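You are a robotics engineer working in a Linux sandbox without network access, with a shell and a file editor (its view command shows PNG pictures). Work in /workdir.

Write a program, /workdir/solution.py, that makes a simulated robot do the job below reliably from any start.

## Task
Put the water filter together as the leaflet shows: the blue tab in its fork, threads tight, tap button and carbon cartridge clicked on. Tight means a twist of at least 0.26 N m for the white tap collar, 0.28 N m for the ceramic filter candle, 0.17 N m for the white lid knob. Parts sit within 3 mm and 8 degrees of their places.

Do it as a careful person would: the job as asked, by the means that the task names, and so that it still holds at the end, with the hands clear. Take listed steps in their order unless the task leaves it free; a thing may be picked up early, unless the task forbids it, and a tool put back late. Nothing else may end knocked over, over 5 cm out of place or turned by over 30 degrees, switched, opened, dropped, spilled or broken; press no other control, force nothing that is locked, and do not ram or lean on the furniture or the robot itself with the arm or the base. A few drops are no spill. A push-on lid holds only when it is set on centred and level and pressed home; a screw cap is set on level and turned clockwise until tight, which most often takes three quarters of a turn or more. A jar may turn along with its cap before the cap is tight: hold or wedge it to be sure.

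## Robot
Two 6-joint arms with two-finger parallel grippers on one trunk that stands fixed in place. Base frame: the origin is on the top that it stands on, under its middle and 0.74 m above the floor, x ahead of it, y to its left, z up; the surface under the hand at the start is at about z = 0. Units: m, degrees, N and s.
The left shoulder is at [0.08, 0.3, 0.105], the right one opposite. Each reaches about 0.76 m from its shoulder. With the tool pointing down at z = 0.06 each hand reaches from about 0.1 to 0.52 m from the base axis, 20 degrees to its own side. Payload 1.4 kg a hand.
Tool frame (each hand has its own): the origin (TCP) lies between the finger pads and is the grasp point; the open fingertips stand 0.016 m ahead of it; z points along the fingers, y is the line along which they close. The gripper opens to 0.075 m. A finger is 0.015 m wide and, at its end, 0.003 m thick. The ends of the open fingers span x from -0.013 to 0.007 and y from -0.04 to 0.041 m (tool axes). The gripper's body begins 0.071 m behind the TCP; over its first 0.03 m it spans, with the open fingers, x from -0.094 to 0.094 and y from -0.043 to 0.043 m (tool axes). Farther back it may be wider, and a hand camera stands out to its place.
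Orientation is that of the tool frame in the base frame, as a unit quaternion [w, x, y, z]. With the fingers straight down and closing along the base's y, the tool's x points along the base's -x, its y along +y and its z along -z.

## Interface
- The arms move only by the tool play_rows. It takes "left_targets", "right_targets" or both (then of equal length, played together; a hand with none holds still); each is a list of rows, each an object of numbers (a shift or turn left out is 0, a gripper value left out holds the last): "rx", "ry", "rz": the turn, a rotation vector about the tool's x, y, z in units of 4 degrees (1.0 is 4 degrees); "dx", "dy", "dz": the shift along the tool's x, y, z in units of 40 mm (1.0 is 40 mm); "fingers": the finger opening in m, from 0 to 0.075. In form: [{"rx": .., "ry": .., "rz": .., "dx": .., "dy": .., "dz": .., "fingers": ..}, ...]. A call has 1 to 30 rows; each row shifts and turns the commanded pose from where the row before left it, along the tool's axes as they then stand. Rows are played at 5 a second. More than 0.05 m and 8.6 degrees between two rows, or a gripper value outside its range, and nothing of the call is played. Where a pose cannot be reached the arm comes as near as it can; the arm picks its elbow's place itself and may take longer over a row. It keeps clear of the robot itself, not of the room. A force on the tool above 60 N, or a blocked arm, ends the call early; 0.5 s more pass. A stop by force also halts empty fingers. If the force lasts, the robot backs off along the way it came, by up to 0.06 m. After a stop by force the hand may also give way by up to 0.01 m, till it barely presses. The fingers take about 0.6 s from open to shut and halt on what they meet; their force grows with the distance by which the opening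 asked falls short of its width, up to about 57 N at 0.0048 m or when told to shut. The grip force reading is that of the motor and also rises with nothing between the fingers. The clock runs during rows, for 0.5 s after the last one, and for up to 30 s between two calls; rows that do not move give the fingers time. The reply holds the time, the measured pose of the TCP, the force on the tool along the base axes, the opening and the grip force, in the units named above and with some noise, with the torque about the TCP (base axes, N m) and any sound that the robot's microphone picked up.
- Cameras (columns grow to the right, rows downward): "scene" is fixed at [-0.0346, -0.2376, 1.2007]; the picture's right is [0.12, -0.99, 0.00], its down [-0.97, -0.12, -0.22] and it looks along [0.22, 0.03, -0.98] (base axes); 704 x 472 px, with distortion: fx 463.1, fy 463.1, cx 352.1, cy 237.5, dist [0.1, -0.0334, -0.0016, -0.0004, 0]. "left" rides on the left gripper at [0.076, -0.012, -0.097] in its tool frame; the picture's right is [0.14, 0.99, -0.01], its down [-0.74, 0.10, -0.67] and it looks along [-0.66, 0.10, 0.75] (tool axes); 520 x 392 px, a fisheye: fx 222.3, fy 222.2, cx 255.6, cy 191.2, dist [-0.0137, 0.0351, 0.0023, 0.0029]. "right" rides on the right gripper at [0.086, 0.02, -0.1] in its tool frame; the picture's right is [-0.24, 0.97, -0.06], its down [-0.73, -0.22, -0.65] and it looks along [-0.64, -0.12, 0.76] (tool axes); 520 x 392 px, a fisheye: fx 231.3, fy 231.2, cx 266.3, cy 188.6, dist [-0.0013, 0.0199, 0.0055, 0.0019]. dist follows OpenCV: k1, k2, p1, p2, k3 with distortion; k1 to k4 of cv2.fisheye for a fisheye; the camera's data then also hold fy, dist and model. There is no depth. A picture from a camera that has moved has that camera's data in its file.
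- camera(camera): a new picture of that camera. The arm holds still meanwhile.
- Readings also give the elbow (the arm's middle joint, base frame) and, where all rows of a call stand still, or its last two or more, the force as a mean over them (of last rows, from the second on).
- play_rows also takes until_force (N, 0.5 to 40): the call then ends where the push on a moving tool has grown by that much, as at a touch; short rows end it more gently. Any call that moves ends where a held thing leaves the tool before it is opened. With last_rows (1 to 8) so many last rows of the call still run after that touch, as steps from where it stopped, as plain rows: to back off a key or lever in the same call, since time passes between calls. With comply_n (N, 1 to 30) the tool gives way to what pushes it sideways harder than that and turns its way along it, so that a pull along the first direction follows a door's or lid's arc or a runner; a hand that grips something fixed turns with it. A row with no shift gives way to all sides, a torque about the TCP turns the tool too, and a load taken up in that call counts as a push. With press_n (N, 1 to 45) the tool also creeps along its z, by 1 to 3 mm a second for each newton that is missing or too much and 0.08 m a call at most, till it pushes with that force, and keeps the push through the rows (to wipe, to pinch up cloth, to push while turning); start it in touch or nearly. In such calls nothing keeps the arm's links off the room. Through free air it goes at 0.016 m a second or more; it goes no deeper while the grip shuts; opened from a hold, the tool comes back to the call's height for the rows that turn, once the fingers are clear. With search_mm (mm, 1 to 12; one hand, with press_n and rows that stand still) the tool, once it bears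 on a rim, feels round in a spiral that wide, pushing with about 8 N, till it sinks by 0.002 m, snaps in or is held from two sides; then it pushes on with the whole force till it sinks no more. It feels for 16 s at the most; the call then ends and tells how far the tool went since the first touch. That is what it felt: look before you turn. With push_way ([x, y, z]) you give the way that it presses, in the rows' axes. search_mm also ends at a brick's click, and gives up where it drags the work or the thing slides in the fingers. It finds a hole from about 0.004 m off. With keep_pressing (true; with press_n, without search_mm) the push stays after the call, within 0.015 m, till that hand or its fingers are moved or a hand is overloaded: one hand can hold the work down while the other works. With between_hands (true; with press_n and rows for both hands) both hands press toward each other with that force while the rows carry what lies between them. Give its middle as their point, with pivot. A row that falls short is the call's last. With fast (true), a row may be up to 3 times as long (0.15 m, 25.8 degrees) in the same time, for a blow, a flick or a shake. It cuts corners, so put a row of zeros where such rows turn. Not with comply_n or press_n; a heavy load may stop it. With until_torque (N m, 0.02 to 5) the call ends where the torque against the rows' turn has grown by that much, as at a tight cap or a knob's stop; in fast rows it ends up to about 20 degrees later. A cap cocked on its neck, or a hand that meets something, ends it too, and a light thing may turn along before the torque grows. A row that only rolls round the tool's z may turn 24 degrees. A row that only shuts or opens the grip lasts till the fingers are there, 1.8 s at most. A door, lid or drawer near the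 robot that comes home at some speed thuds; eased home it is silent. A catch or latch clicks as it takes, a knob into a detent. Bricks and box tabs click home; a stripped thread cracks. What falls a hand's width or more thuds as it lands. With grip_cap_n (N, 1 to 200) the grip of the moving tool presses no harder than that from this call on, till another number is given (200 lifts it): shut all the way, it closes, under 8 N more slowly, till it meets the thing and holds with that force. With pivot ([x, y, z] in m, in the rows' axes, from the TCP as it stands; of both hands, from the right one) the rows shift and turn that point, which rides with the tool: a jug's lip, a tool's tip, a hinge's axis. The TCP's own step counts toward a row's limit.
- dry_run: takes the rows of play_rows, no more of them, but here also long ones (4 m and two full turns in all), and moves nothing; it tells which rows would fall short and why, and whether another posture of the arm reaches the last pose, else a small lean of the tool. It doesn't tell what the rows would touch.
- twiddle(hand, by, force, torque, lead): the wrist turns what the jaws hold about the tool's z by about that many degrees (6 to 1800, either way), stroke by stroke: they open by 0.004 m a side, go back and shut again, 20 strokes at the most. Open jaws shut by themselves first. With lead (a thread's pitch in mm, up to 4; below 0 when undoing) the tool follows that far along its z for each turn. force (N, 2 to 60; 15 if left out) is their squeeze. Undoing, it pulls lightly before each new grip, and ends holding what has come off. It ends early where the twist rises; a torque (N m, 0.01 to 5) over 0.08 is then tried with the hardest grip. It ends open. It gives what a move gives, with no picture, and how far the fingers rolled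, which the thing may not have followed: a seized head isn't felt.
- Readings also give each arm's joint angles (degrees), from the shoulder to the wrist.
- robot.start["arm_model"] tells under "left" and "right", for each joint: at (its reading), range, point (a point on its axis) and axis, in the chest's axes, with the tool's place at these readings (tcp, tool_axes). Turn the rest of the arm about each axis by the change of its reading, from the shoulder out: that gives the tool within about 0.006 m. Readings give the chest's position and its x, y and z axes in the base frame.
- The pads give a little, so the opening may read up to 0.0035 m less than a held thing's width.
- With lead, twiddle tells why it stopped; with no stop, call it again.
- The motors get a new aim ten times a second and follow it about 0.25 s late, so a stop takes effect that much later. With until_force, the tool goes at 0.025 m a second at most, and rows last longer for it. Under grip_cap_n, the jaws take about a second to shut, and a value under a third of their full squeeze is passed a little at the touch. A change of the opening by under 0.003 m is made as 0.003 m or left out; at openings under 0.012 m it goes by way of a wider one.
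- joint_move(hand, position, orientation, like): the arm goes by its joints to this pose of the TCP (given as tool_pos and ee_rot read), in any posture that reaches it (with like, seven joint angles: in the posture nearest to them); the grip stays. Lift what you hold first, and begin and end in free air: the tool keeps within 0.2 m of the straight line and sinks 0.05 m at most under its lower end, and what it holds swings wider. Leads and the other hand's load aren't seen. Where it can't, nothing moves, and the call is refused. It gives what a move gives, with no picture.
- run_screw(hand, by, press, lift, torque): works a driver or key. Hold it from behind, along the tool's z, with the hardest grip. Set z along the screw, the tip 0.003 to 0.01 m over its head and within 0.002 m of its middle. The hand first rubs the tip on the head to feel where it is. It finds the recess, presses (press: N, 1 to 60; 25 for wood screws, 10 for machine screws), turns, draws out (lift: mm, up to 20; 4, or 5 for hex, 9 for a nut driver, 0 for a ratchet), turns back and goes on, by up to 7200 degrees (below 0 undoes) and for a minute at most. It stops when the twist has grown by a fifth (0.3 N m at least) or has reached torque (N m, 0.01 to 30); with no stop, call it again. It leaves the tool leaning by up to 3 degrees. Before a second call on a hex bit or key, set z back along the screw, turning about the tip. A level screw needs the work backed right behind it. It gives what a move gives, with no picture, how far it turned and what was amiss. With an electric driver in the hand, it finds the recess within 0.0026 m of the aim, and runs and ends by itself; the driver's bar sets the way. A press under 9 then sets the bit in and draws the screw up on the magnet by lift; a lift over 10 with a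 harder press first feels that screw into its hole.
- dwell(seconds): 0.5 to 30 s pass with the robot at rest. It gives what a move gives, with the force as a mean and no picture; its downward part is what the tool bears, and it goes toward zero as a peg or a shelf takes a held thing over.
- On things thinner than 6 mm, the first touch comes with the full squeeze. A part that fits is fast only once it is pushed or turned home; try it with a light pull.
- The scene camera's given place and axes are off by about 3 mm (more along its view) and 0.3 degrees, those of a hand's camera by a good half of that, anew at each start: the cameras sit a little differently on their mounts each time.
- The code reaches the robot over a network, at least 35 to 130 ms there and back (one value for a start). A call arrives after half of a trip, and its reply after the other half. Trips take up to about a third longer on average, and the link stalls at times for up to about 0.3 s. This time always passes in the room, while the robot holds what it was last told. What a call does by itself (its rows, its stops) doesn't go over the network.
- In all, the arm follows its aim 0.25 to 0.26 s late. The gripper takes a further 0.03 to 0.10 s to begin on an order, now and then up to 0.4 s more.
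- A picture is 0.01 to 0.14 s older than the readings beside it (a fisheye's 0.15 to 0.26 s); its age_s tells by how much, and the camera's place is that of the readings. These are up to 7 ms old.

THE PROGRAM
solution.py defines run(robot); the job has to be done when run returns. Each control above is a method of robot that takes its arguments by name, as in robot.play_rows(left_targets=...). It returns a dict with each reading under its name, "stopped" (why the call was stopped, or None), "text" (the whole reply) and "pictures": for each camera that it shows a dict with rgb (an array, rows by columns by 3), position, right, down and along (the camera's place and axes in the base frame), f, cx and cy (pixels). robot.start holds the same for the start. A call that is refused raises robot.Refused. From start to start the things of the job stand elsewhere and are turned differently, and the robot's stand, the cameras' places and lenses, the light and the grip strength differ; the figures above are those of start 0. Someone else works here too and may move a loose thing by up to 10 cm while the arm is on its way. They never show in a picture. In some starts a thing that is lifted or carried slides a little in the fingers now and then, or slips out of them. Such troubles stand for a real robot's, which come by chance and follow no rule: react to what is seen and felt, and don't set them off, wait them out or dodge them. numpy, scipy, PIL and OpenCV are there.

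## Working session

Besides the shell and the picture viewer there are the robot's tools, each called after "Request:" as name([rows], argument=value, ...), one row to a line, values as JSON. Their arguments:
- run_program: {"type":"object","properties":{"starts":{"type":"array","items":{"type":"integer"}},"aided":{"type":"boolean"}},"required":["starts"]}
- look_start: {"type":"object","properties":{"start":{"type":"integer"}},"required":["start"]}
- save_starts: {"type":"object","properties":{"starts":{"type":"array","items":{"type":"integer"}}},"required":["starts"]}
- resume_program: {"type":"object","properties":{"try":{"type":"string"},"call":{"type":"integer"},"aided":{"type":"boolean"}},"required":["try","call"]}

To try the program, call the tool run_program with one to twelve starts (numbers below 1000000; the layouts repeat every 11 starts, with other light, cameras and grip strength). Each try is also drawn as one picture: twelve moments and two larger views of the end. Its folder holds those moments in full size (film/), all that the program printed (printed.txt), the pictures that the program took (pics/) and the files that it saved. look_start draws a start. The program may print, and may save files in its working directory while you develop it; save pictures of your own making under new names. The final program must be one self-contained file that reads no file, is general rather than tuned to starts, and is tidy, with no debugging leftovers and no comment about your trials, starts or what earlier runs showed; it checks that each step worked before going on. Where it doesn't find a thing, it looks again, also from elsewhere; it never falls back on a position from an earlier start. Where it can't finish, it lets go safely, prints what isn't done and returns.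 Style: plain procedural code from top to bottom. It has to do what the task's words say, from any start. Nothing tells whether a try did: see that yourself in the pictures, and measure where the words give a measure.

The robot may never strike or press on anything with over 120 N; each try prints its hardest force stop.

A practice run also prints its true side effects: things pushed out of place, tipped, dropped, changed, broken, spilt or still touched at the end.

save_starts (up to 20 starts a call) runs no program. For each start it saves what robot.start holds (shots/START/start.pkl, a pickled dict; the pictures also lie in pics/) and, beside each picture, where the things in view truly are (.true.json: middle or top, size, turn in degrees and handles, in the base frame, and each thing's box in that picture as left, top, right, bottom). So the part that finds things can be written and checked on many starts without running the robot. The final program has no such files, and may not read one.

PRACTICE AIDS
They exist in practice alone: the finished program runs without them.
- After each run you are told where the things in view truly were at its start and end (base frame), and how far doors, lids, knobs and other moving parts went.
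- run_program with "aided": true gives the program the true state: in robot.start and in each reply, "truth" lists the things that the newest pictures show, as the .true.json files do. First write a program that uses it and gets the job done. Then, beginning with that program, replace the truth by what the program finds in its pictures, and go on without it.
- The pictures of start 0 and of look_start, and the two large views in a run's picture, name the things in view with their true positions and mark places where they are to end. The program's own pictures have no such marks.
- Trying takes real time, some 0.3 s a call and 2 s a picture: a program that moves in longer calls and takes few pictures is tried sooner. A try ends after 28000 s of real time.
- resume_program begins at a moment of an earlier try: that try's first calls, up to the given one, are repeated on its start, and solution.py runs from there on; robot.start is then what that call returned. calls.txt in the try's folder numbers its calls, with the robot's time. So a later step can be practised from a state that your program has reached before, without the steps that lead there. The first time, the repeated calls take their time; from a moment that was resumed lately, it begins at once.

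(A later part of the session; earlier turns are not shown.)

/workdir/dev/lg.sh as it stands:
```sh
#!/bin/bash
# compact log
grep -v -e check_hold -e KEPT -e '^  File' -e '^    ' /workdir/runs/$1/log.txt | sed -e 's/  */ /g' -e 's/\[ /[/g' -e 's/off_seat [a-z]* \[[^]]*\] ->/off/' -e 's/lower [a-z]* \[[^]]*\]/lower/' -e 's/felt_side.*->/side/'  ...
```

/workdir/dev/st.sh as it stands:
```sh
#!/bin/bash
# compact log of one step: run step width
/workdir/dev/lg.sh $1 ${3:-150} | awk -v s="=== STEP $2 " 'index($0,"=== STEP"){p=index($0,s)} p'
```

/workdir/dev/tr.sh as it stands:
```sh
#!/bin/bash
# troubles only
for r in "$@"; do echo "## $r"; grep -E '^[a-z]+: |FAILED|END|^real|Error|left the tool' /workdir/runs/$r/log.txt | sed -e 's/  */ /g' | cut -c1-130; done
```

Request:
run_program(starts=[82,83,84,85,86,87,88,89,90,91], aided=true)

```text
start 82: the program ran to its end; ended at 1990 s after 1160 calls; force stops 0; side effects: none; picture: runs/083_start82/film.png
truly, at the start (base frame, m): filter base middle [0.354, 0.237, 0.049], turned -97.0 degrees; red tap seal middle [0.479, -0.211, -0.006], turned -123.0 degrees; tap spindle middle [0.309, -0.053, 0.019], turned 138.0 degrees; mineral stone cartridge middle [0.149, 0.233, 0.01], turned -113.0 degrees; candle deck middle [0.622, 0.634, 0.012], turned -89.0 degrees; black rubber washer middle [0.265, 0.102, -0.006], turned -126.0 degrees; black rubber washer middle [0.06, 0.1, -0.006], turned -149.0 degrees; blue mesh sleeve middle [0.338, -0.107, 0.023], turned -107.0 degrees; black rubber washer middle [0.163, 0.151, -0.006], turned 130.0 degrees; blue mesh sleeve middle [0.267, 0.481, 0.023], turned 176.0 degrees; clear upper tank middle [0.559, 0.359, 0.043], turned -90.0 degrees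; blue filter lid middle [0.469, -0.062, 0.013], turned 23.0 degrees; white tap collar middle [0.106, 0.527, 0.001], turned -155.0 degrees; blue tap button middle [0.269, 0.558, 0.0], turned -17.0 degrees; black carbon cartridge middle [0.402, 0.625, 0.005], turned -156.0 degrees; ceramic filter candle middle [0.559, 0.208, 0.009], turned 5.0 degrees
truly, at the end (base frame, m): filter base middle [0.354, 0.237, 0.049], turned -99.0 degrees; candle deck middle [0.376, 0.23, 0.112], turned -100.0 degrees; blue mesh sleeve middle [0.341, 0.227, 0.14], turned -48.0 degrees; blue mesh sleeve middle [0.386, 0.28, 0.14], turned 101.0 degrees; clear upper tank middle [0.379, 0.241, 0.155], turned -94.0 degrees; blue filter lid middle [0.379, 0.241, 0.221], turned 31.0 degrees; white tap collar middle [0.269, 0.258, 0.071], turned -4.0 degrees; blue tap button middle [0.27, 0.258, 0.093], turned -87.0 degrees; ceramic filter candle middle [0.34, 0.227, 0.155], turned -71.0 degrees; white lid knob middle [0.379, 0.241, 0.244], turned 64.0 degrees; white switch module middle [0.241, -0.385, 0.011], turned -80.0 degrees; red switch module middle [0.353, -0.446, 0.011], turned -85.0 degrees; white switch module middle [0.306, -0.401, 0.011], turned -134.0 degrees; spindle block middle [0.327, 0.419, 0.001], turned -121.0 degrees; narrow cover plate middle [0.352, -0.677, 0.009], turned -97.0 degrees; white switch module middle [0.251, -0.326, 0.011], turned -58.0 degrees

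start 83: the program ran to its end; ended at 2804 s after 1568 calls; force stops 0; side effects: none; picture: runs/083_start83/film.png
truly, at the start (base frame, m): filter base middle [0.341, -0.016, 0.061], turned -78.0 degrees; red tap seal middle [0.172, -0.004, 0.001], turned -61.0 degrees; tap spindle middle [0.271, 0.136, 0.028], turned -157.0 degrees; mineral stone cartridge middle [0.338, 0.214, 0.018], turned -98.0 degrees; candle deck middle [0.508, 0.499, 0.021], turned -87.0 degrees; black rubber washer middle [0.202, 0.152, 0.001], turned -155.0 degrees; blue mesh sleeve middle [0.308, 0.333, 0.032], turned -130.0 degrees; black rubber washer middle [0.263, -0.179, 0.001], turned 176.0 degrees; blue mesh sleeve middle [0.369, -0.424, 0.032], turned 19.0 degrees; black rubber washer middle [0.207, -0.149, 0.001], turned -65.0 degrees; blue mesh sleeve middle [0.205, -0.398, 0.032], turned 137.0 degrees; clear upper tank middle [0.486, 0.231, 0.055], turned 175.0 degrees; blue filter lid middle [0.454, -0.236, 0.022], turned -30.0 degrees; white tap collar middle [0.354, 0.283, 0.009], turned -110.0 degrees; blue tap button middle [0.152, 0.076, 0.008], turned -144.0 degrees; black carbon cartridge middle [0.146, 0.404, 0.013], turned -171.0 degrees
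truly, at the end (base frame, m): filter base middle [0.328, 0.045, 0.061], turned -73.0 degrees; candle deck middle [0.353, 0.049, 0.13], turned -74.0 degrees; blue mesh sleeve middle [0.338, 0.103, 0.161], turned 104.0 degrees; blue mesh sleeve middle [0.319, 0.029, 0.161], turned -77.0 degrees; clear upper tank middle [0.35, 0.061, 0.177], turned 138.0 degrees; blue filter lid middle [0.351, 0.061, 0.249], turned 3.0 degrees; white tap collar middle [0.235, 0.024, 0.085], turned -11.0 degrees; blue tap button middle [0.235, 0.025, 0.109], turned -158.0 degrees; white lid knob middle [0.351, 0.061, 0.275], turned 89.0 degrees; white switch module middle [0.209, -0.581, 0.017], turned -76.0 degrees; white switch module middle [0.3, -0.595, 0.017], turned -96.0 degrees; white switch module middle [0.331, -0.51, 0.017], turned -108.0 degrees; red switch module middle [0.372, -0.574, 0.017], turned -90.0 degrees; amber pilot light middle [0.423, -0.485, 0.016], turned -60.0 degrees; white cartridge fuse middle [0.453, -0.628, 0.018], turned 93.0 degrees; fuse block middle [0.453, -0.628, 0.006], turned -87.0 degrees

start 84: the program ran to its end; ended at 2188 s after 1154 calls; force stops 0; side effects: none; picture: runs/083_start84/film.png
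truly, at the start (base frame, m): filter base middle [0.366, 0.205, 0.061], turned -110.0 degrees; red tap seal middle [0.138, 0.043, 0.0], turned -23.0 degrees; tap spindle middle [0.492, 0.26, 0.028], turned 59.0 degrees; mineral stone cartridge middle [0.135, 0.426, 0.017], turned -68.0 degrees; candle deck middle [0.456, -0.036, 0.02], turned -99.0 degrees; black rubber washer middle [0.228, 0.446, 0.0], turned 98.0 degrees; blue mesh sleeve middle [0.394, 0.592, 0.032], turned 59.0 degrees; black rubber washer middle [0.457, -0.215, 0.0], turned 81.0 degrees; blue mesh sleeve middle [0.267, -0.164, 0.032], turned -127.0 degrees; black rubber washer middle [0.336, 0.021, 0.0], turned -161.0 degrees; blue mesh sleeve middle [0.189, -0.253, 0.032], turned -16.0 degrees; clear upper tank middle [0.491, 0.39, 0.055], turned -95.0 degrees; blue filter lid middle [0.689, 0.572, 0.021], turned -67.0 degrees; white tap collar middle [0.308, 0.3, 0.008], turned -58.0 degrees; blue tap button middle [0.167, 0.339, 0.007], turned 124.0 degrees; black carbon cartridge middle [0.259, 0.62, 0.012], turned -8.0 degrees
truly, at the end (base frame, m): filter base middle [0.368, 0.207, 0.061], turned -113.0 degrees; candle deck middle [0.39, 0.193, 0.13], turned -114.0 degrees; blue mesh sleeve middle [0.413, 0.244, 0.161], turned -23.0 degrees; blue mesh sleeve middle [0.352, 0.199, 0.161], turned 42.0 degrees; clear upper tank middle [0.395, 0.205, 0.177], turned -126.0 degrees; blue filter lid middle [0.396, 0.205, 0.25], turned -110.0 degrees; white tap collar middle [0.282, 0.25, 0.084], turned 132.0 degrees; blue tap button middle [0.283, 0.25, 0.109], turned 52.0 degrees; white lid knob middle [0.396, 0.205, 0.275], turned 73.0 degrees; white switch module middle [0.266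, -0.436, 0.015], turned -107.0 degrees; spindle block middle [0.299, 0.422, 0.008], turned -135.0 degrees; white switch module middle [0.231, -0.375, 0.015], turned -38.0 degrees; red switch module middle [0.357, -0.43, 0.015], turned -54.0 degrees; narrow cover plate middle [0.372, -0.688, 0.015], turned -95.0 degrees; white switch module middle [0.343, -0.359, 0.015], turned -53.0 degrees; white switch module middle [0.252, -0.306, 0.015], turned -52.0 degrees

start 85: the program ran to its end; ended at 2003 s after 1041 calls; force stops 0; side effects: none; picture: runs/083_start85/film.png
truly, at the start (base frame, m): filter base middle [0.359, 0.028, 0.05], turned -103.0 degrees; red tap seal middle [0.234, -0.375, -0.005], turned -130.0 degrees; tap spindle middle [0.309, 0.198, 0.02], turned 177.0 degrees; mineral stone cartridge middle [0.34, 0.265, 0.01], turned 116.0 degrees; candle deck middle [0.466, -0.165, 0.013], turned -107.0 degrees; black rubber washer middle [0.154, -0.212, -0.005], turned -33.0 degrees; blue mesh sleeve middle [0.273, 0.532, 0.023], turned 3.0 degrees; black rubber washer middle [0.537, -0.065, -0.005], turned 138.0 degrees; blue mesh sleeve middle [0.32, -0.383, 0.023], turned -86.0 degrees; black rubber washer middle [0.567, 0.041, -0.005], turned 94.0 degrees; blue mesh sleeve middle [0.311, -0.281, 0.023], turned -15.0 degrees; clear upper tank middle [0.496, 0.247, 0.044], turned -92.0 degrees; blue filter lid middle [0.569, 0.486, 0.013], turned 12.0 degrees; white tap collar middle [0.166, 0.088, 0.002], turned 109.0 degrees; blue tap button middle [0.329, 0.318, 0.0], turned 132.0 degrees; black carbon cartridge middle [0.329, 0.395, 0.006], turned 162.0 degrees
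truly, at the end (base frame, m): filter base middle [0.352, 0.051, 0.05], turned -122.0 degrees; candle deck middle [0.37, 0.036, 0.114], turned -123.0 degrees; blue mesh sleeve middle [0.398, 0.078, 0.142], turned -99.0 degrees; blue mesh sleeve middle [0.394, 0.01, 0.142], turned -19.0 degrees; blue mesh sleeve middle [0.336, 0.048, 0.142], turned 41.0 degrees; clear upper tank middle [0.376, 0.046, 0.157], turned -126.0 degrees; blue filter lid middle [0.377, 0.046, 0.223], turned -56.0 degrees; ceramic filter candle middle [0.335, 0.047, 0.157], turned -134.0 degrees; white lid knob middle [0.377, 0.046, 0.247], turned 5.0 degrees; white switch module middle [0.189, -0.569, 0.01], turned -102.0 degrees; white switch module middle [0.279, -0.523, 0.01], turned -67.0 degrees; white switch module middle [0.184, -0.492, 0.01], turned -63.0 degrees; white switch module middle [0.244, -0.47, 0.01], turned -153.0 degrees; red switch module middle [0.324, -0.591, 0.01], turned -41.0 degrees; amber pilot light middle [0.383, -0.543, 0.009], turned -82.0 degrees; green fuse cap middle [0.387, -0.483, 0.006], turned 79.0 degrees

start 86: the program ran to its end; ended at 2432 s after 1375 calls; force stops 0; side effects: none; picture: runs/083_start86/film.png
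truly, at the start (base frame, m): filter base middle [0.312, 0.231, 0.054], turned -95.0 degrees; red tap seal middle [0.505, 0.275, -0.005], turned 63.0 degrees; tap spindle middle [0.514, 0.3, 0.021], turned -86.0 degrees; mineral stone cartridge middle [0.254, 0.499, 0.011], turned 105.0 degrees; candle deck middle [0.44, -0.009, 0.014], turned -83.0 degrees; black rubber washer middle [0.133, 0.077, -0.005], turned 144.0 degrees; blue mesh sleeve middle [0.001, 0.432, 0.026], turned 17.0 degrees; black rubber washer middle [0.089, -0.144, -0.005], turned -133.0 degrees; blue mesh sleeve middle [0.267, -0.111, 0.026], turned 35.0 degrees; black rubber washer middle [0.154, -0.041, -0.005], turned 17.0 degrees; blue mesh sleeve middle [0.575, -0.154, 0.026], turned -46.0 degrees; clear upper tank middle [0.413, 0.429, 0.048], turned -100.0 degrees; blue filter lid middle [0.515, 0.69, 0.015], turned -47.0 degrees; white tap collar middle [0.18, 0.519, 0.002], turned 179.0 degrees; blue tap button middle [0.263, 0.378, 0.001], turned -179.0 degrees; black carbon cartridge middle [0.158, 0.627, 0.006], turned -75.0 degrees
truly, at the end (base frame, m): filter base middle [0.309, 0.237, 0.054], turned -101.0 degrees; candle deck middle [0.333, 0.229, 0.123], turned -101.0 degrees; blue mesh sleeve middle [0.295, 0.227, 0.154], turned -155.0 degrees; blue mesh sleeve middle [0.345, 0.283, 0.154], turned 66.0 degrees; clear upper tank middle [0.336, 0.241, 0.17], turned -125.0 degrees; blue filter lid middle [0.337, 0.242, 0.242], turned -110.0 degrees; white tap collar middle [0.217, 0.262, 0.078], turned -28.0 degrees; blue tap button middle [0.217, 0.262, 0.102], turned 148.0 degrees; ceramic filter candle middle [0.294, 0.227, 0.171], turned 30.0 degrees; white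 lid knob middle [0.337, 0.242, 0.267], turned -104.0 degrees; white switch module middle [0.24, -0.413, 0.01], turned -119.0 degrees; white switch module middle [0.297, -0.342, 0.01], turned -90.0 degrees; red switch module middle [0.375, -0.393, 0.01], turned -102.0 degrees; white switch module middle [0.183, -0.329, 0.01], turned -85.0 degrees; narrow cover plate middle [0.443, -0.641, 0.009], turned -86.0 degrees; amber pilot light middle [0.351, -0.317, 0.009], turned -69.0 degrees

start 87: the program ran to its end; ended at 2799 s after 1563 calls; force stops 0; side effects: none; picture: runs/083_start87/film.png
truly, at the start (base frame, m): filter base middle [0.336, 0.236, 0.058], turned -80.0 degrees; red tap seal middle [0.481, 0.26, -0.001], turned -37.0 degrees; tap spindle middle [0.328, -0.095, 0.025], turned 177.0 degrees; mineral stone cartridge middle [0.345, 0.61, 0.016], turned 162.0 degrees; candle deck middle [0.482, 0.0, 0.018], turned -86.0 degrees; black rubber washer middle [0.043, 0.608, -0.001], turned 9.0 degrees; blue mesh sleeve middle [0.146, 0.378, 0.029], turned -166.0 degrees; black rubber washer middle [0.145, -0.049, -0.001], turned -22.0 degrees; blue mesh sleeve middle [0.154, 0.009, 0.029], turned -14.0 degrees; black rubber washer middle [0.263, 0.123, -0.001], turned -101.0 degrees; blue mesh sleeve middle [0.143, 0.485, 0.029], turned 6.0 degrees; clear upper tank middle [0.445, 0.497, 0.052], turned -75.0 degrees; blue filter lid middle [0.607, 0.69, 0.019], turned -10.0 degrees; white tap collar middle [0.278, 0.482, 0.006], turned 30.0 degrees; blue tap button middle [0.229, 0.779, 0.005], turned 9.0 degrees; black carbon cartridge middle [0.483, 0.358, 0.011], turned 175.0 degrees
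truly, at the end (base frame, m): filter base middle [0.251, 0.259, 0.058], turned -90.0 degrees; candle deck middle [0.275, 0.255, 0.125], turned -91.0 degrees; blue mesh sleeve middle [0.238, 0.245, 0.155], turned 13.0 degrees; blue mesh sleeve middle [0.276, 0.308, 0.155], turned -125.0 degrees; clear upper tank middle [0.276, 0.267, 0.17], turned -107.0 degrees; blue filter lid middle [0.277, 0.267, 0.241], turned -108.0 degrees; white tap collar middle [0.158, 0.265, 0.081], turned -152.0 degrees; blue tap button middle [0.158, 0.265, 0.104], turned -71.0 degrees; white lid knob middle [0.277, 0.267, 0.266], turned -51.0 degrees; white switch module middle [0.209, -0.345, 0.013], turned -139.0 degrees; white switch module middle [0.376, -0.337, 0.013], turned -55.0 degrees; red switch module middle [0.43, -0.381, 0.013], turned -107.0 degrees; narrow cover plate middle [0.476, -0.612, 0.014], turned -86.0 degrees; white switch module middle [0.265, -0.265, 0.013], turned -59.0 degrees; plate rest middle [0.517, -0.609, 0.003], turned -86.0 degrees; white switch module middle [0.328, -0.233, 0.013], turned -41.0 degrees

start 88: the program ran to its end; ended at 1933 s after 1081 calls; force stops 0; side effects: none; picture: runs/083_start88/film.png
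truly, at the start (base frame, m): filter base middle [0.398, -0.194, 0.064], turned -82.0 degrees; red tap seal middle [0.329, -0.494, 0.002], turned -167.0 degrees; tap spindle middle [0.161, 0.115, 0.03], turned 110.0 degrees; mineral stone cartridge middle [0.317, 0.211, 0.02], turned -126.0 degrees; candle deck middle [0.486, -0.393, 0.022], turned -86.0 degrees; black rubber washer middle [0.283, -0.512, 0.002], turned -174.0 degrees; blue mesh sleeve middle [0.151, -0.019, 0.034], turned -142.0 degrees; black rubber washer middle [0.081, -0.131, 0.002], turned 48.0 degrees; blue mesh sleeve middle [0.116, -0.574, 0.034], turned -171.0 degrees; black rubber washer middle [0.034, 0.11, 0.002], turned 176.0 degrees; blue mesh sleeve middle [0.418, -0.643, 0.034], turned -134.0 degrees; clear upper tank middle [0.469, 0.047, 0.058], turned 0.0 degrees; blue filter lid middle [0.427, 0.297, 0.023], turned 59.0 degrees; white tap collar middle [0.213, -0.066, 0.01], turned -69.0 degrees; blue tap button middle [0.363, -0.07, 0.009], turned -110.0 degrees; black carbon cartridge middle [0.29, 0.137, 0.015], turned 42.0 degrees
truly, at the end (base frame, m): filter base middle [0.398, -0.195, 0.064], turned -81.0 degrees; mineral stone cartridge middle [0.422, -0.184, 0.066], turned -147.0 degrees; candle deck middle [0.423, -0.195, 0.136], turned -82.0 degrees; blue mesh sleeve middle [0.464, -0.199, 0.167], turned 167.0 degrees; blue mesh sleeve middle [0.387, -0.211, 0.167], turned -99.0 degrees; blue mesh sleeve middle [0.415, -0.138, 0.167], turned -102.0 degrees; clear upper tank middle [0.423, -0.182, 0.184], turned -25.0 degrees; blue filter lid middle [0.423, -0.181, 0.258], turned -18.0 degrees; white tap collar middle [0.299, -0.203, 0.089], turned 50.0 degrees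; blue tap button middle [0.3, -0.203, 0.113], turned 171.0 degrees; black carbon cartridge middle [0.422, -0.184, 0.092], turned 1.0 degrees; ceramic filter candle middle [0.415, -0.138, 0.184], turned -1.0 degrees; ceramic filter candle middle [0.463, -0.199, 0.184], turned 66.0 degrees; ceramic filter candle middle [0.386, -0.211, 0.184], turned 69.0 degrees; white lid knob middle [0.423, -0.181, 0.284], turned -55.0 degrees; white switch module middle [0.305, -0.681, 0.018], turned -67.0 degrees

start 89: the program ran to its end; ended at 2032 s after 1167 calls; force stops 0; side effects: none; picture: runs/083_start89/film.png
truly, at the start (base frame, m): filter base middle [0.375, -0.085, 0.055], turned -92.0 degrees; red tap seal middle [0.402, -0.522, -0.007], turned -153.0 degrees; tap spindle middle [0.152, 0.049, 0.021], turned 112.0 degrees; mineral stone cartridge middle [0.315, 0.079, 0.011], turned -59.0 degrees; candle deck middle [0.494, 0.333, 0.013], turned -74.0 degrees; black rubber washer middle [0.318, -0.426, -0.007], turned -156.0 degrees; blue mesh sleeve middle [0.539, 0.001, 0.025], turned -160.0 degrees; black rubber washer middle [0.121, 0.121, -0.007], turned 76.0 degrees; blue mesh sleeve middle [0.228, -0.465, 0.025], turned 158.0 degrees; black rubber washer middle [0.189, -0.243, -0.007], turned 2.0 degrees; blue mesh sleeve middle [0.496, -0.498, 0.025], turned 3.0 degrees; clear upper tank middle [0.477, 0.133, 0.049], turned -70.0 degrees; blue filter lid middle [0.481, -0.332, 0.014], turned -141.0 degrees; white tap collar middle [0.118, 0.215, 0.001], turned 51.0 degrees; blue tap button middle [0.26, 0.262, 0.0], turned -105.0 degrees; black carbon cartridge middle [0.263, 0.35, 0.005], turned 139.0 degrees
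truly, at the end (base frame, m): filter base middle [0.372, -0.085, 0.055], turned -95.0 degrees; candle deck middle [0.397, -0.091, 0.126], turned -96.0 degrees; black rubber washer middle [0.435, -0.105, 0.126], turned -103.0 degrees; blue mesh sleeve middle [0.357, -0.097, 0.158], turned 142.0 degrees; black rubber washer middle [0.403, -0.034, 0.126], turned 31.0 degrees; blue mesh sleeve middle [0.403, -0.033, 0.158], turned -113.0 degrees; black rubber washer middle [0.358, -0.097, 0.126], turned -72.0 degrees; blue mesh sleeve middle [0.436, -0.105, 0.158], turned 37.0 degrees; clear upper tank middle [0.398, -0.078, 0.175], turned -87.0 degrees; blue filter lid middle [0.399, -0.077, 0.249], turned -110.0 degrees; white tap collar middle [0.274, -0.069, 0.079], turned -32.0 degrees; blue tap button middle [0.275, -0.069, 0.104], turned 180.0 degrees; ceramic filter candle middle [0.435, -0.105, 0.175], turned -69.0 degrees; ceramic filter candle middle [0.403, -0.034, 0.175], turned -106.0 degrees; ceramic filter candle middle [0.357, -0.097, 0.175], turned -22.0 degrees; white lid knob middle [0.399, -0.077, 0.275], turned -75.0 degrees

start 90: the program ran to its end; ended at 842 s after 531 calls; force stops 0; side effects: filter deck is still touched; picture: runs/083_start90/film.png
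truly, at the start (base frame, m): filter base middle [0.363, 0.059, 0.055], turned -97.0 degrees; red tap seal middle [0.322, -0.067, -0.001], turned -79.0 degrees; tap spindle middle [0.164, 0.047, 0.024], turned 4.0 degrees; mineral stone cartridge middle [0.503, 0.117, 0.015], turned -28.0 degrees; candle deck middle [0.465, -0.134, 0.017], turned -71.0 degrees; black rubber washer middle [0.287, -0.167, -0.001], turned 15.0 degrees; blue mesh sleeve middle [0.109, 0.188, 0.028], turned 135.0 degrees; black rubber washer middle [0.173, -0.008, -0.001], turned -139.0 degrees; blue mesh sleeve middle [0.278, -0.311, 0.028], turned 27.0 degrees; black rubber washer middle [0.255, -0.23, -0.001], turned -100.0 degrees; blue mesh sleeve middle [0.101, -0.067, 0.028], turned 83.0 degrees; clear upper tank middle [0.425, 0.285, 0.049], turned -77.0 degrees; blue filter lid middle [0.645, 0.426, 0.018], turned -172.0 degrees; white tap collar middle [0.092, 0.417, 0.006], turned 143.0 degrees; blue tap button middle [0.23, 0.219, 0.005], turned -95.0 degrees; black carbon cartridge middle [0.389, 0.541, 0.01], turned -3.0 degrees
truly, at the end (base frame, m): filter base middle [0.366, 0.064, 0.055], turned -102.0 degrees; red tap seal middle [0.281, 0.088, 0.065], turned -101.0 degrees; mineral stone cartridge middle [0.39, 0.065, 0.056], turned -129.0 degrees; candle deck middle [0.213, -0.542, 0.241], turned -178.0 degrees; black rubber washer middle [0.287, -0.167, -0.001], turned 15.0 degrees; blue mesh sleeve middle [0.109, 0.188, 0.028], turned 135.0 degrees; black rubber washer middle [0.173, -0.008, -0.001], turned -139.0 degrees; blue mesh sleeve middle [0.278, -0.311, 0.028], turned 27.0 degrees; black rubber washer middle [0.255, -0.23, -0.001], turned -100.0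 degrees; blue mesh sleeve middle [0.101, -0.067, 0.028], turned 83.0 degrees; clear upper tank middle [0.425, 0.285, 0.049], turned -77.0 degrees; blue filter lid middle [0.645, 0.426, 0.018], turned -172.0 degrees; white tap collar middle [0.281, 0.088, 0.077], turned 2.0 degrees; blue tap button middle [0.282, 0.088, 0.099], turned -87.0 degrees; black carbon cartridge middle [0.39, 0.065, 0.08], turned -82.0 degrees; ceramic filter candle middle [0.551, -0.01, 0.014], turned 162.0 degrees

start 91: the program ran to its end; ended at 1974 s after 1055 calls; force stops 1, the hardest at 60 N; side effects: none; picture: runs/083_start91/film.png
truly, at the start (base frame, m): filter base middle [0.414, -0.049, 0.06], turned -75.0 degrees; red tap seal middle [0.135, -0.32, 0.001], turned -10.0 degrees; tap spindle middle [0.463, -0.379, 0.028], turned 150.0 degrees; mineral stone cartridge middle [0.149, 0.201, 0.018], turned -159.0 degrees; candle deck middle [0.583, 0.403, 0.02], turned -77.0 degrees; black rubber washer middle [0.337, 0.147, 0.001], turned 64.0 degrees; blue mesh sleeve middle [0.384, 0.47, 0.032], turned 106.0 degrees; blue mesh sleeve middle [0.331, 0.42, 0.032], turned 93.0 degrees; black rubber washer middle [0.308, -0.311, 0.001], turned 119.0 degrees; blue mesh sleeve middle [0.092, -0.127, 0.032], turned -43.0 degrees; clear upper tank middle [0.473, 0.207, 0.054], turned -116.0 degrees; blue filter lid middle [0.447, -0.239, 0.021], turned 84.0 degrees; white tap collar middle [0.253, 0.299, 0.008], turned -9.0 degrees; blue tap button middle [0.156, 0.35, 0.007], turned -50.0 degrees; black carbon cartridge middle [0.391, 0.362, 0.013], turned -98.0 degrees; ceramic filter candle middle [0.332, -0.173, 0.017], turned -96.0 degrees
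truly, at the end (base frame, m): filter base middle [0.414, -0.048, 0.06], turned -77.0 degrees; candle deck middle [0.44, -0.047, 0.128], turned -77.0 degrees; blue mesh sleeve middle [0.406, -0.065, 0.159], turned 46.0 degrees; blue mesh sleeve middle [0.428, 0.006, 0.159], turned 22.0 degrees; clear upper tank middle [0.437, -0.034, 0.174], turned -134.0 degrees; blue filter lid middle [0.437, -0.034, 0.246], turned 96.0 degrees; white tap collar middle [0.321, -0.063, 0.083], turned 13.0 degrees; blue tap button middle [0.321, -0.062, 0.107], turned -106.0 degrees; ceramic filter candle middle [0.427, 0.007, 0.175], turned -39.0 degrees; white lid knob middle [0.437, -0.034, 0.271], turned 143.0 degrees; white switch module middle [0.268, -0.509, 0.016], turned -57.0 degrees; white switch module middle [0.153, -0.512, 0.016], turned -64.0 degrees; white switch module middle [0.252, -0.623, 0.016], turned -77.0 degrees; amber pilot light middle [0.337, -0.494, 0.015], turned -79.0 degrees; white switch module middle [0.145, -0.635, 0.016], turned -84.0 degrees; red switch module middle [0.316, -0.65, 0.016], turned -68.0 degrees
```

```bash
cd /workdir && cp old/plain_a.py solution.py; dev/tr.sh $(ls runs | grep ^083_) 2>&1 | grep -v "^real" | cut -c1-200
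```

```text
## 083_start82
collar: the left arm was stopped on its way
[1158|1986] END failed []
## 083_start83
seal: the fingers missed the seal: they stand 0 mm apart
seal: the seal did not sit well
seal: the seal is not where it was seen
seal: the seal lay where no hand could grip it
seal: no seal is to be seen
seal: no seal is to be seen
[513|938] FAILED seal Trouble('the seal could not be fitted')
spindle: the spindle did not sit well
[1566|2799] END failed ['seal']
## 083_start84
spindle: the fingers missed the spindle: they stand 0 mm apart
[1152|2182] END failed []
## 083_start85
washer: the washer does not show in the fingers
[1039|1997] END failed []
## 083_start86
[162|241] >> stopped in row 3 (left hand): the held thing left the tool; the commanded pose is now the measured one
seal: the seal did not sit well
[1373|2427] END failed []
## 083_start87
seal: the filter's base is not where it was seen
candle: the fingers missed the candle
[1561|2794] END failed []
## 083_start88
seal: the seal did not sit well
[1079|1928] END failed []
## 083_start89
collar: the robot is in its right arm's way
collar: the fingers missed the collar: they stand 0 mm apart
[1165|2027] END failed []
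## 083_start90
deck: the deck does not go into its place
deck: there is no room to set the deck down
deck: there is no room to set the deck down
deck: there is no room to set the deck down
deck: there is no room to set the deck down
deck: there is no room to set the deck down
[527|836] FAILED deck Trouble('the deck could not be fitted')
[527|836] END failed ['deck']
## 083_start91
[1053|1968] END failed []
```

```bash
cd /workdir; cmp solution.py old/plain_a.py; dev/st.sh 083_start90 6 190 | grep -v "check_hold" | head -62
```

```text
[408|665] === STEP 6 ('deck', 0)
[408|665] next_carry deck [388.4 65.3 100. ] -> (deck[464. -123. -1.] plan(right w0 t32 120>120 sFalse m33) None)
[414|675] go_above deck[462. -125. -1.] plan(right w0 t32 120>120 sFalse m33) -> True
[419|682] grip right deck 0 -> None F[0. -0.2 -0.1] T[0.03, 0.02, 0.03] o14.1 z34.6
[423|687] off [1.3 -2.8 30.9 -0.1 -0.2 0.1]
[425|690] off [-0.6 0.3 20.9 0.2 -0.3 -0.4]
[427|692] off [1.1 -0. 18.1 0.1 -0.4 -0. ]
[429|695] off [-0.3 -0. 19.4 0. 0.2 -0.1]
[431|701] lower -> 5.5 F[-0.5 1.7 4.5] T[-0.32, 0.09, -0.15] o14.1 z141.4
[431|701] side [1.1 0.1]
[432|701] off [-0.4 1.6 6.5 0. -0.6 -0.8]
[434|705] lower -> 6.2 F[0.3 1.6 2.9] T[-0.23, 0.07, -0.07] o14.1 z142.0
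[434|705] side [0.9 -0.2]
[435|705] off [-1. 0.8 7. -0.5 -0.6 0.1]
[438|712] lower -> 6.3 F[-0.3 1.6 4.3] T[-0.33, 0.12, -0.09] o14.1 z142.1
[438|712] side [1. 0.]
[439|712] off [-1.5 1.2 7.2 -0.7 -0.5 0.1]
[442|718] lower -> 5.6 F[-1.4 1.5 5.3] T[-0.5, 0.06, -0.08] o14.1 z141.5
[442|718] side [1.1 0.2]
[443|718] off [-1.3 1.3 6.4 -0.6 -0.8 -0.2]
[445|723] lower -> 7.2 F[-0.3 1.5 3.6] T[0.13, -0.12, -0.01] o14.1 z143.0
[445|723] side [-0.6 0.5]
[446|723] off [-2.6 1.4 8.1 -0.8 -0.4 0.1]
[449|729] lower -> 6.3 F[-0.3 2.4 5.2] T[-0.39, 0.1, -0.11] o14.1 z142.2
[449|729] side [1.1 -0.2]
[450|729] off [-1.7 1.7 7.1 -0.6 -0.6 0.4]
[452|734] lower -> 7.7 F[0.6 1.9 3.6] T[0.12, -0.11, 0.06] o14.1 z143.5
[452|734] side [0.1 0.7]
[453|734] off [-4. -0.1 8.5 -1. -0.3 0. ]
[456|741] lower -> 7.2 F[-1.7 0.9 4.8] T[0.03, -0.18, 0.02] o14.1 z143.0
[456|741] side [0. 0.5]
[457|741] off [-5.2 0.7 8. -0.6 -0.1 0.1]
[460|747] lower -> 4.9 F[-2.2 -1.5 3.5] T[0.16, -0.17, -0.02] o14.1 z140.7
[460|747] side [-0.2 0.2]
[461|747] off [-3.6 -0.2 5.4 -0.6 0.4 -0.9]
[463|752] lower -> 6.8 F[0.3 1.8 3.7] T[-0.34, 0.18, -0.07] o14.1 z142.7
[463|752] side [1.1 -0.3]
[464|752] off [-4.2 -2. 7.3 -0.5 -0.2 -0.2]
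[466|756] lower -> 6.9 F[1. 3. 3.6] T[-0.24, 0.02, -0.05] o14.1 z142.7
[466|756] side [1.1 0.2]
[467|756] off [-3.3 -2.7 8.2 -0.8 -0.2 2.5]
[470|763] lower -> 6.6 F[-1.5 -0.5 3.7] T[-0.25, 0.01, -0.11] o14.1 z142.4
[470|763] side [0.7 0.7]
[471|763] off [-3.9 -0.9 7.3 -0.6 -0.3 1.9]
[474|769] lower -> 6.6 F[-1.2 -0.5 3.1] T[-0.18, 0.12, 0.0] o14.1 z142.4
[474|769] side [1.1 0. ]
[475|769] off [-4.2 -2.2 7. -1.1 -0.2 -0.3]
[478|776] lower -> 6.1 F[-0.1 0.2 4.3] T[0.19, -0.06, 0.01] o14.1 z141.8
[478|776] side [-1. 0.4]
[479|776] off [-3.9 -2.2 7. -1. -0.3 1. ]
[482|782] lower -> 6.7 F[-2.7 -2.1 4. ] T[0.07, -0.17, -0.01] o14.1 z142.3
[482|782] side [-0.7 0.8]
[483|782] off [-5.6 -0.8 7.6 -0.9 0.1 -0.8]
[485|787] lower -> 6.2 F[0. 2. 3.2] T[-0.43, 0.13, -0.18] o14.1 z141.9
[485|787] side [1.1 -0.1]
[486|787] off [-2.8 -2.4 7. -1. -0.7 1.8]
deck: the deck does not go into its place
[495|802] survey -> view missing []
deck: there is no room to set the deck down
[503|811] survey -> view missing []
deck: there is no room to set the deck down
[511|819] survey -> view missing []
```

```bash
cd /workdir && dev/st.sh 083_start83 0 190 | grep -v "examine\|off_seat\|look_at" | head -70
```

```text
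[83|89] === STEP 0 ('seal', 0)
[83|89] next_carry seal [247.9 -26.8 68.2] -> (seal[174. -2. -1.] plan(right w0 t20 70>130 sFalse m33) None)
[100|138] calibrate right -> None base est [351.1 59. -0.9] -75.2 size 0.966 true [326. 48. 61.] tilt 0 yaw -74.0 [-0.001, 0.124]
[106|144] go_above seal[175. -5. -1.] plan(right w0 t20 70>130 sFalse m33) -> True
[108|148] lower 3 -> 16.3 F[-2.2 -2.9 4.5] T[0.04, -0.15, -0.02] o44.4 z26.2
seal: the fingers missed the seal: they stand 0 mm apart
[119|168] survey -> view missing []
[119|168] next_carry seal [235. 28.8 68. ] -> (seal[175. -5. -1.] plan(right w0 t20 50>130 sFalse m32) None)
[125|178] go_above seal[175. -4. -1.] plan(right w0 t20 50>130 sFalse m32) -> True
[128|185] lower 3 -> 6.2 F[-2.5 -1.3 5.3] T[0.12, -0.45, -0.01] o44.8 z16.1
[130|190] grip right seal 0 -> None F[-0. 0.3 1.6] T[-0.01, -0.03, -0.02] o14.4 z16.1
[134|194] off [-2.7 -1.3 32.5 -0.3 -0.4 -0. ]
[136|196] off [1.2 2. 24.3 0.2 0.4 0.4]
[138|198] off [1.5 0.4 22. -0.4 0.8 0.3]
[140|200] off [-0.2 0.2 20.5 0.5 -0.6 -0.4]
[141|204] lower 2 -> 18.3 F[-0.3 0.1 2.9] T[-0.04, -0.06, -0.01] o14.4 z103.1
[144|209] best_hand fn (8 14 20 28) (-6 15 36) 36.8 True -> (right 28 170.0 110.0)
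[158|244] best_hand fn (8 14 20 28 36 44) (0 33) 25.6 False -> (right 20 140.0 0.0)
[162|247] seat_check right seal [0. -124.1 71.5] -> [-2.6 1. 11.8 -13.4 -46. 8.6]
[162|247] best_hand fn (20 32 44 56 68) (0) 45 True -> (right 20 -180.0 120.0)
[165|252] seat_check right seal [0. -124.1 71.5] -> [-3.1 0.4 12.1 -7. -47.2 -3.1]
[168|259] seat_check right seal [0. -124.1 71.5] -> [-2.5 0.1 13.4 -6.9 -46.6 -3.1]
[175|278] grip left seal 0 -> None F[-0.5 2.7 2.1] T[0.06, 0.11, -0.07] o31.2 z90.8
[176|280] take_off [0. -124.1 71.5] [-2.6 0.4 12.1 -7. -46.6 -3.1] -> None
seal: the seal did not sit well
[184|292] survey -> view missing []
[190|310] lower -> 17.6 F[-0.2 0.6 6.2] T[0.02, 0.01, 0.03] o0.0 z15.2
[193|313] set_down left [140. 0. -1.2] -70.0 -> None
[193|313] next_carry seal [234.9 29.1 68. ] -> (seal[140. 0. -1.] plan(right w0 t20 80>130 sFalse m33) None)
seal: the seal is not where it was seen
[288|435] survey -> view missing ['seal']
[296|464] search seal view -> None [('seal[252. 39. 13.]', 90)] true [(([233., 31., 85.]), 39, -42.0, [0.07, 0.1])]
[296|464] next_carry seal [234.9 29.1 68. ] -> (seal[252. 39. 13.] None None)
[296|464] best_drag seal[252. 39. 13.] -> None
[296|464] drag seal[252. 39. 13.] -> None [(([233., 31., 85.]), 39, -42.0, [0.07, 0.1])]
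seal: the seal lay where no hand could grip it
[306|484] survey -> view missing ['seal']
[364|646] search seal view -> None [] true [(([233., 31., 85.]), 39, -42.0, [0.07, 0.1])]
seal: no seal is to be seen
[449|750] survey -> view missing ['seal']
[513|938] search seal view -> None [] true [(([233., 31., 85.]), 39, -42.0, [0.07, 0.1])]
seal: no seal is to be seen
[513|938] FAILED seal Trouble('the seal could not be fitted')
```

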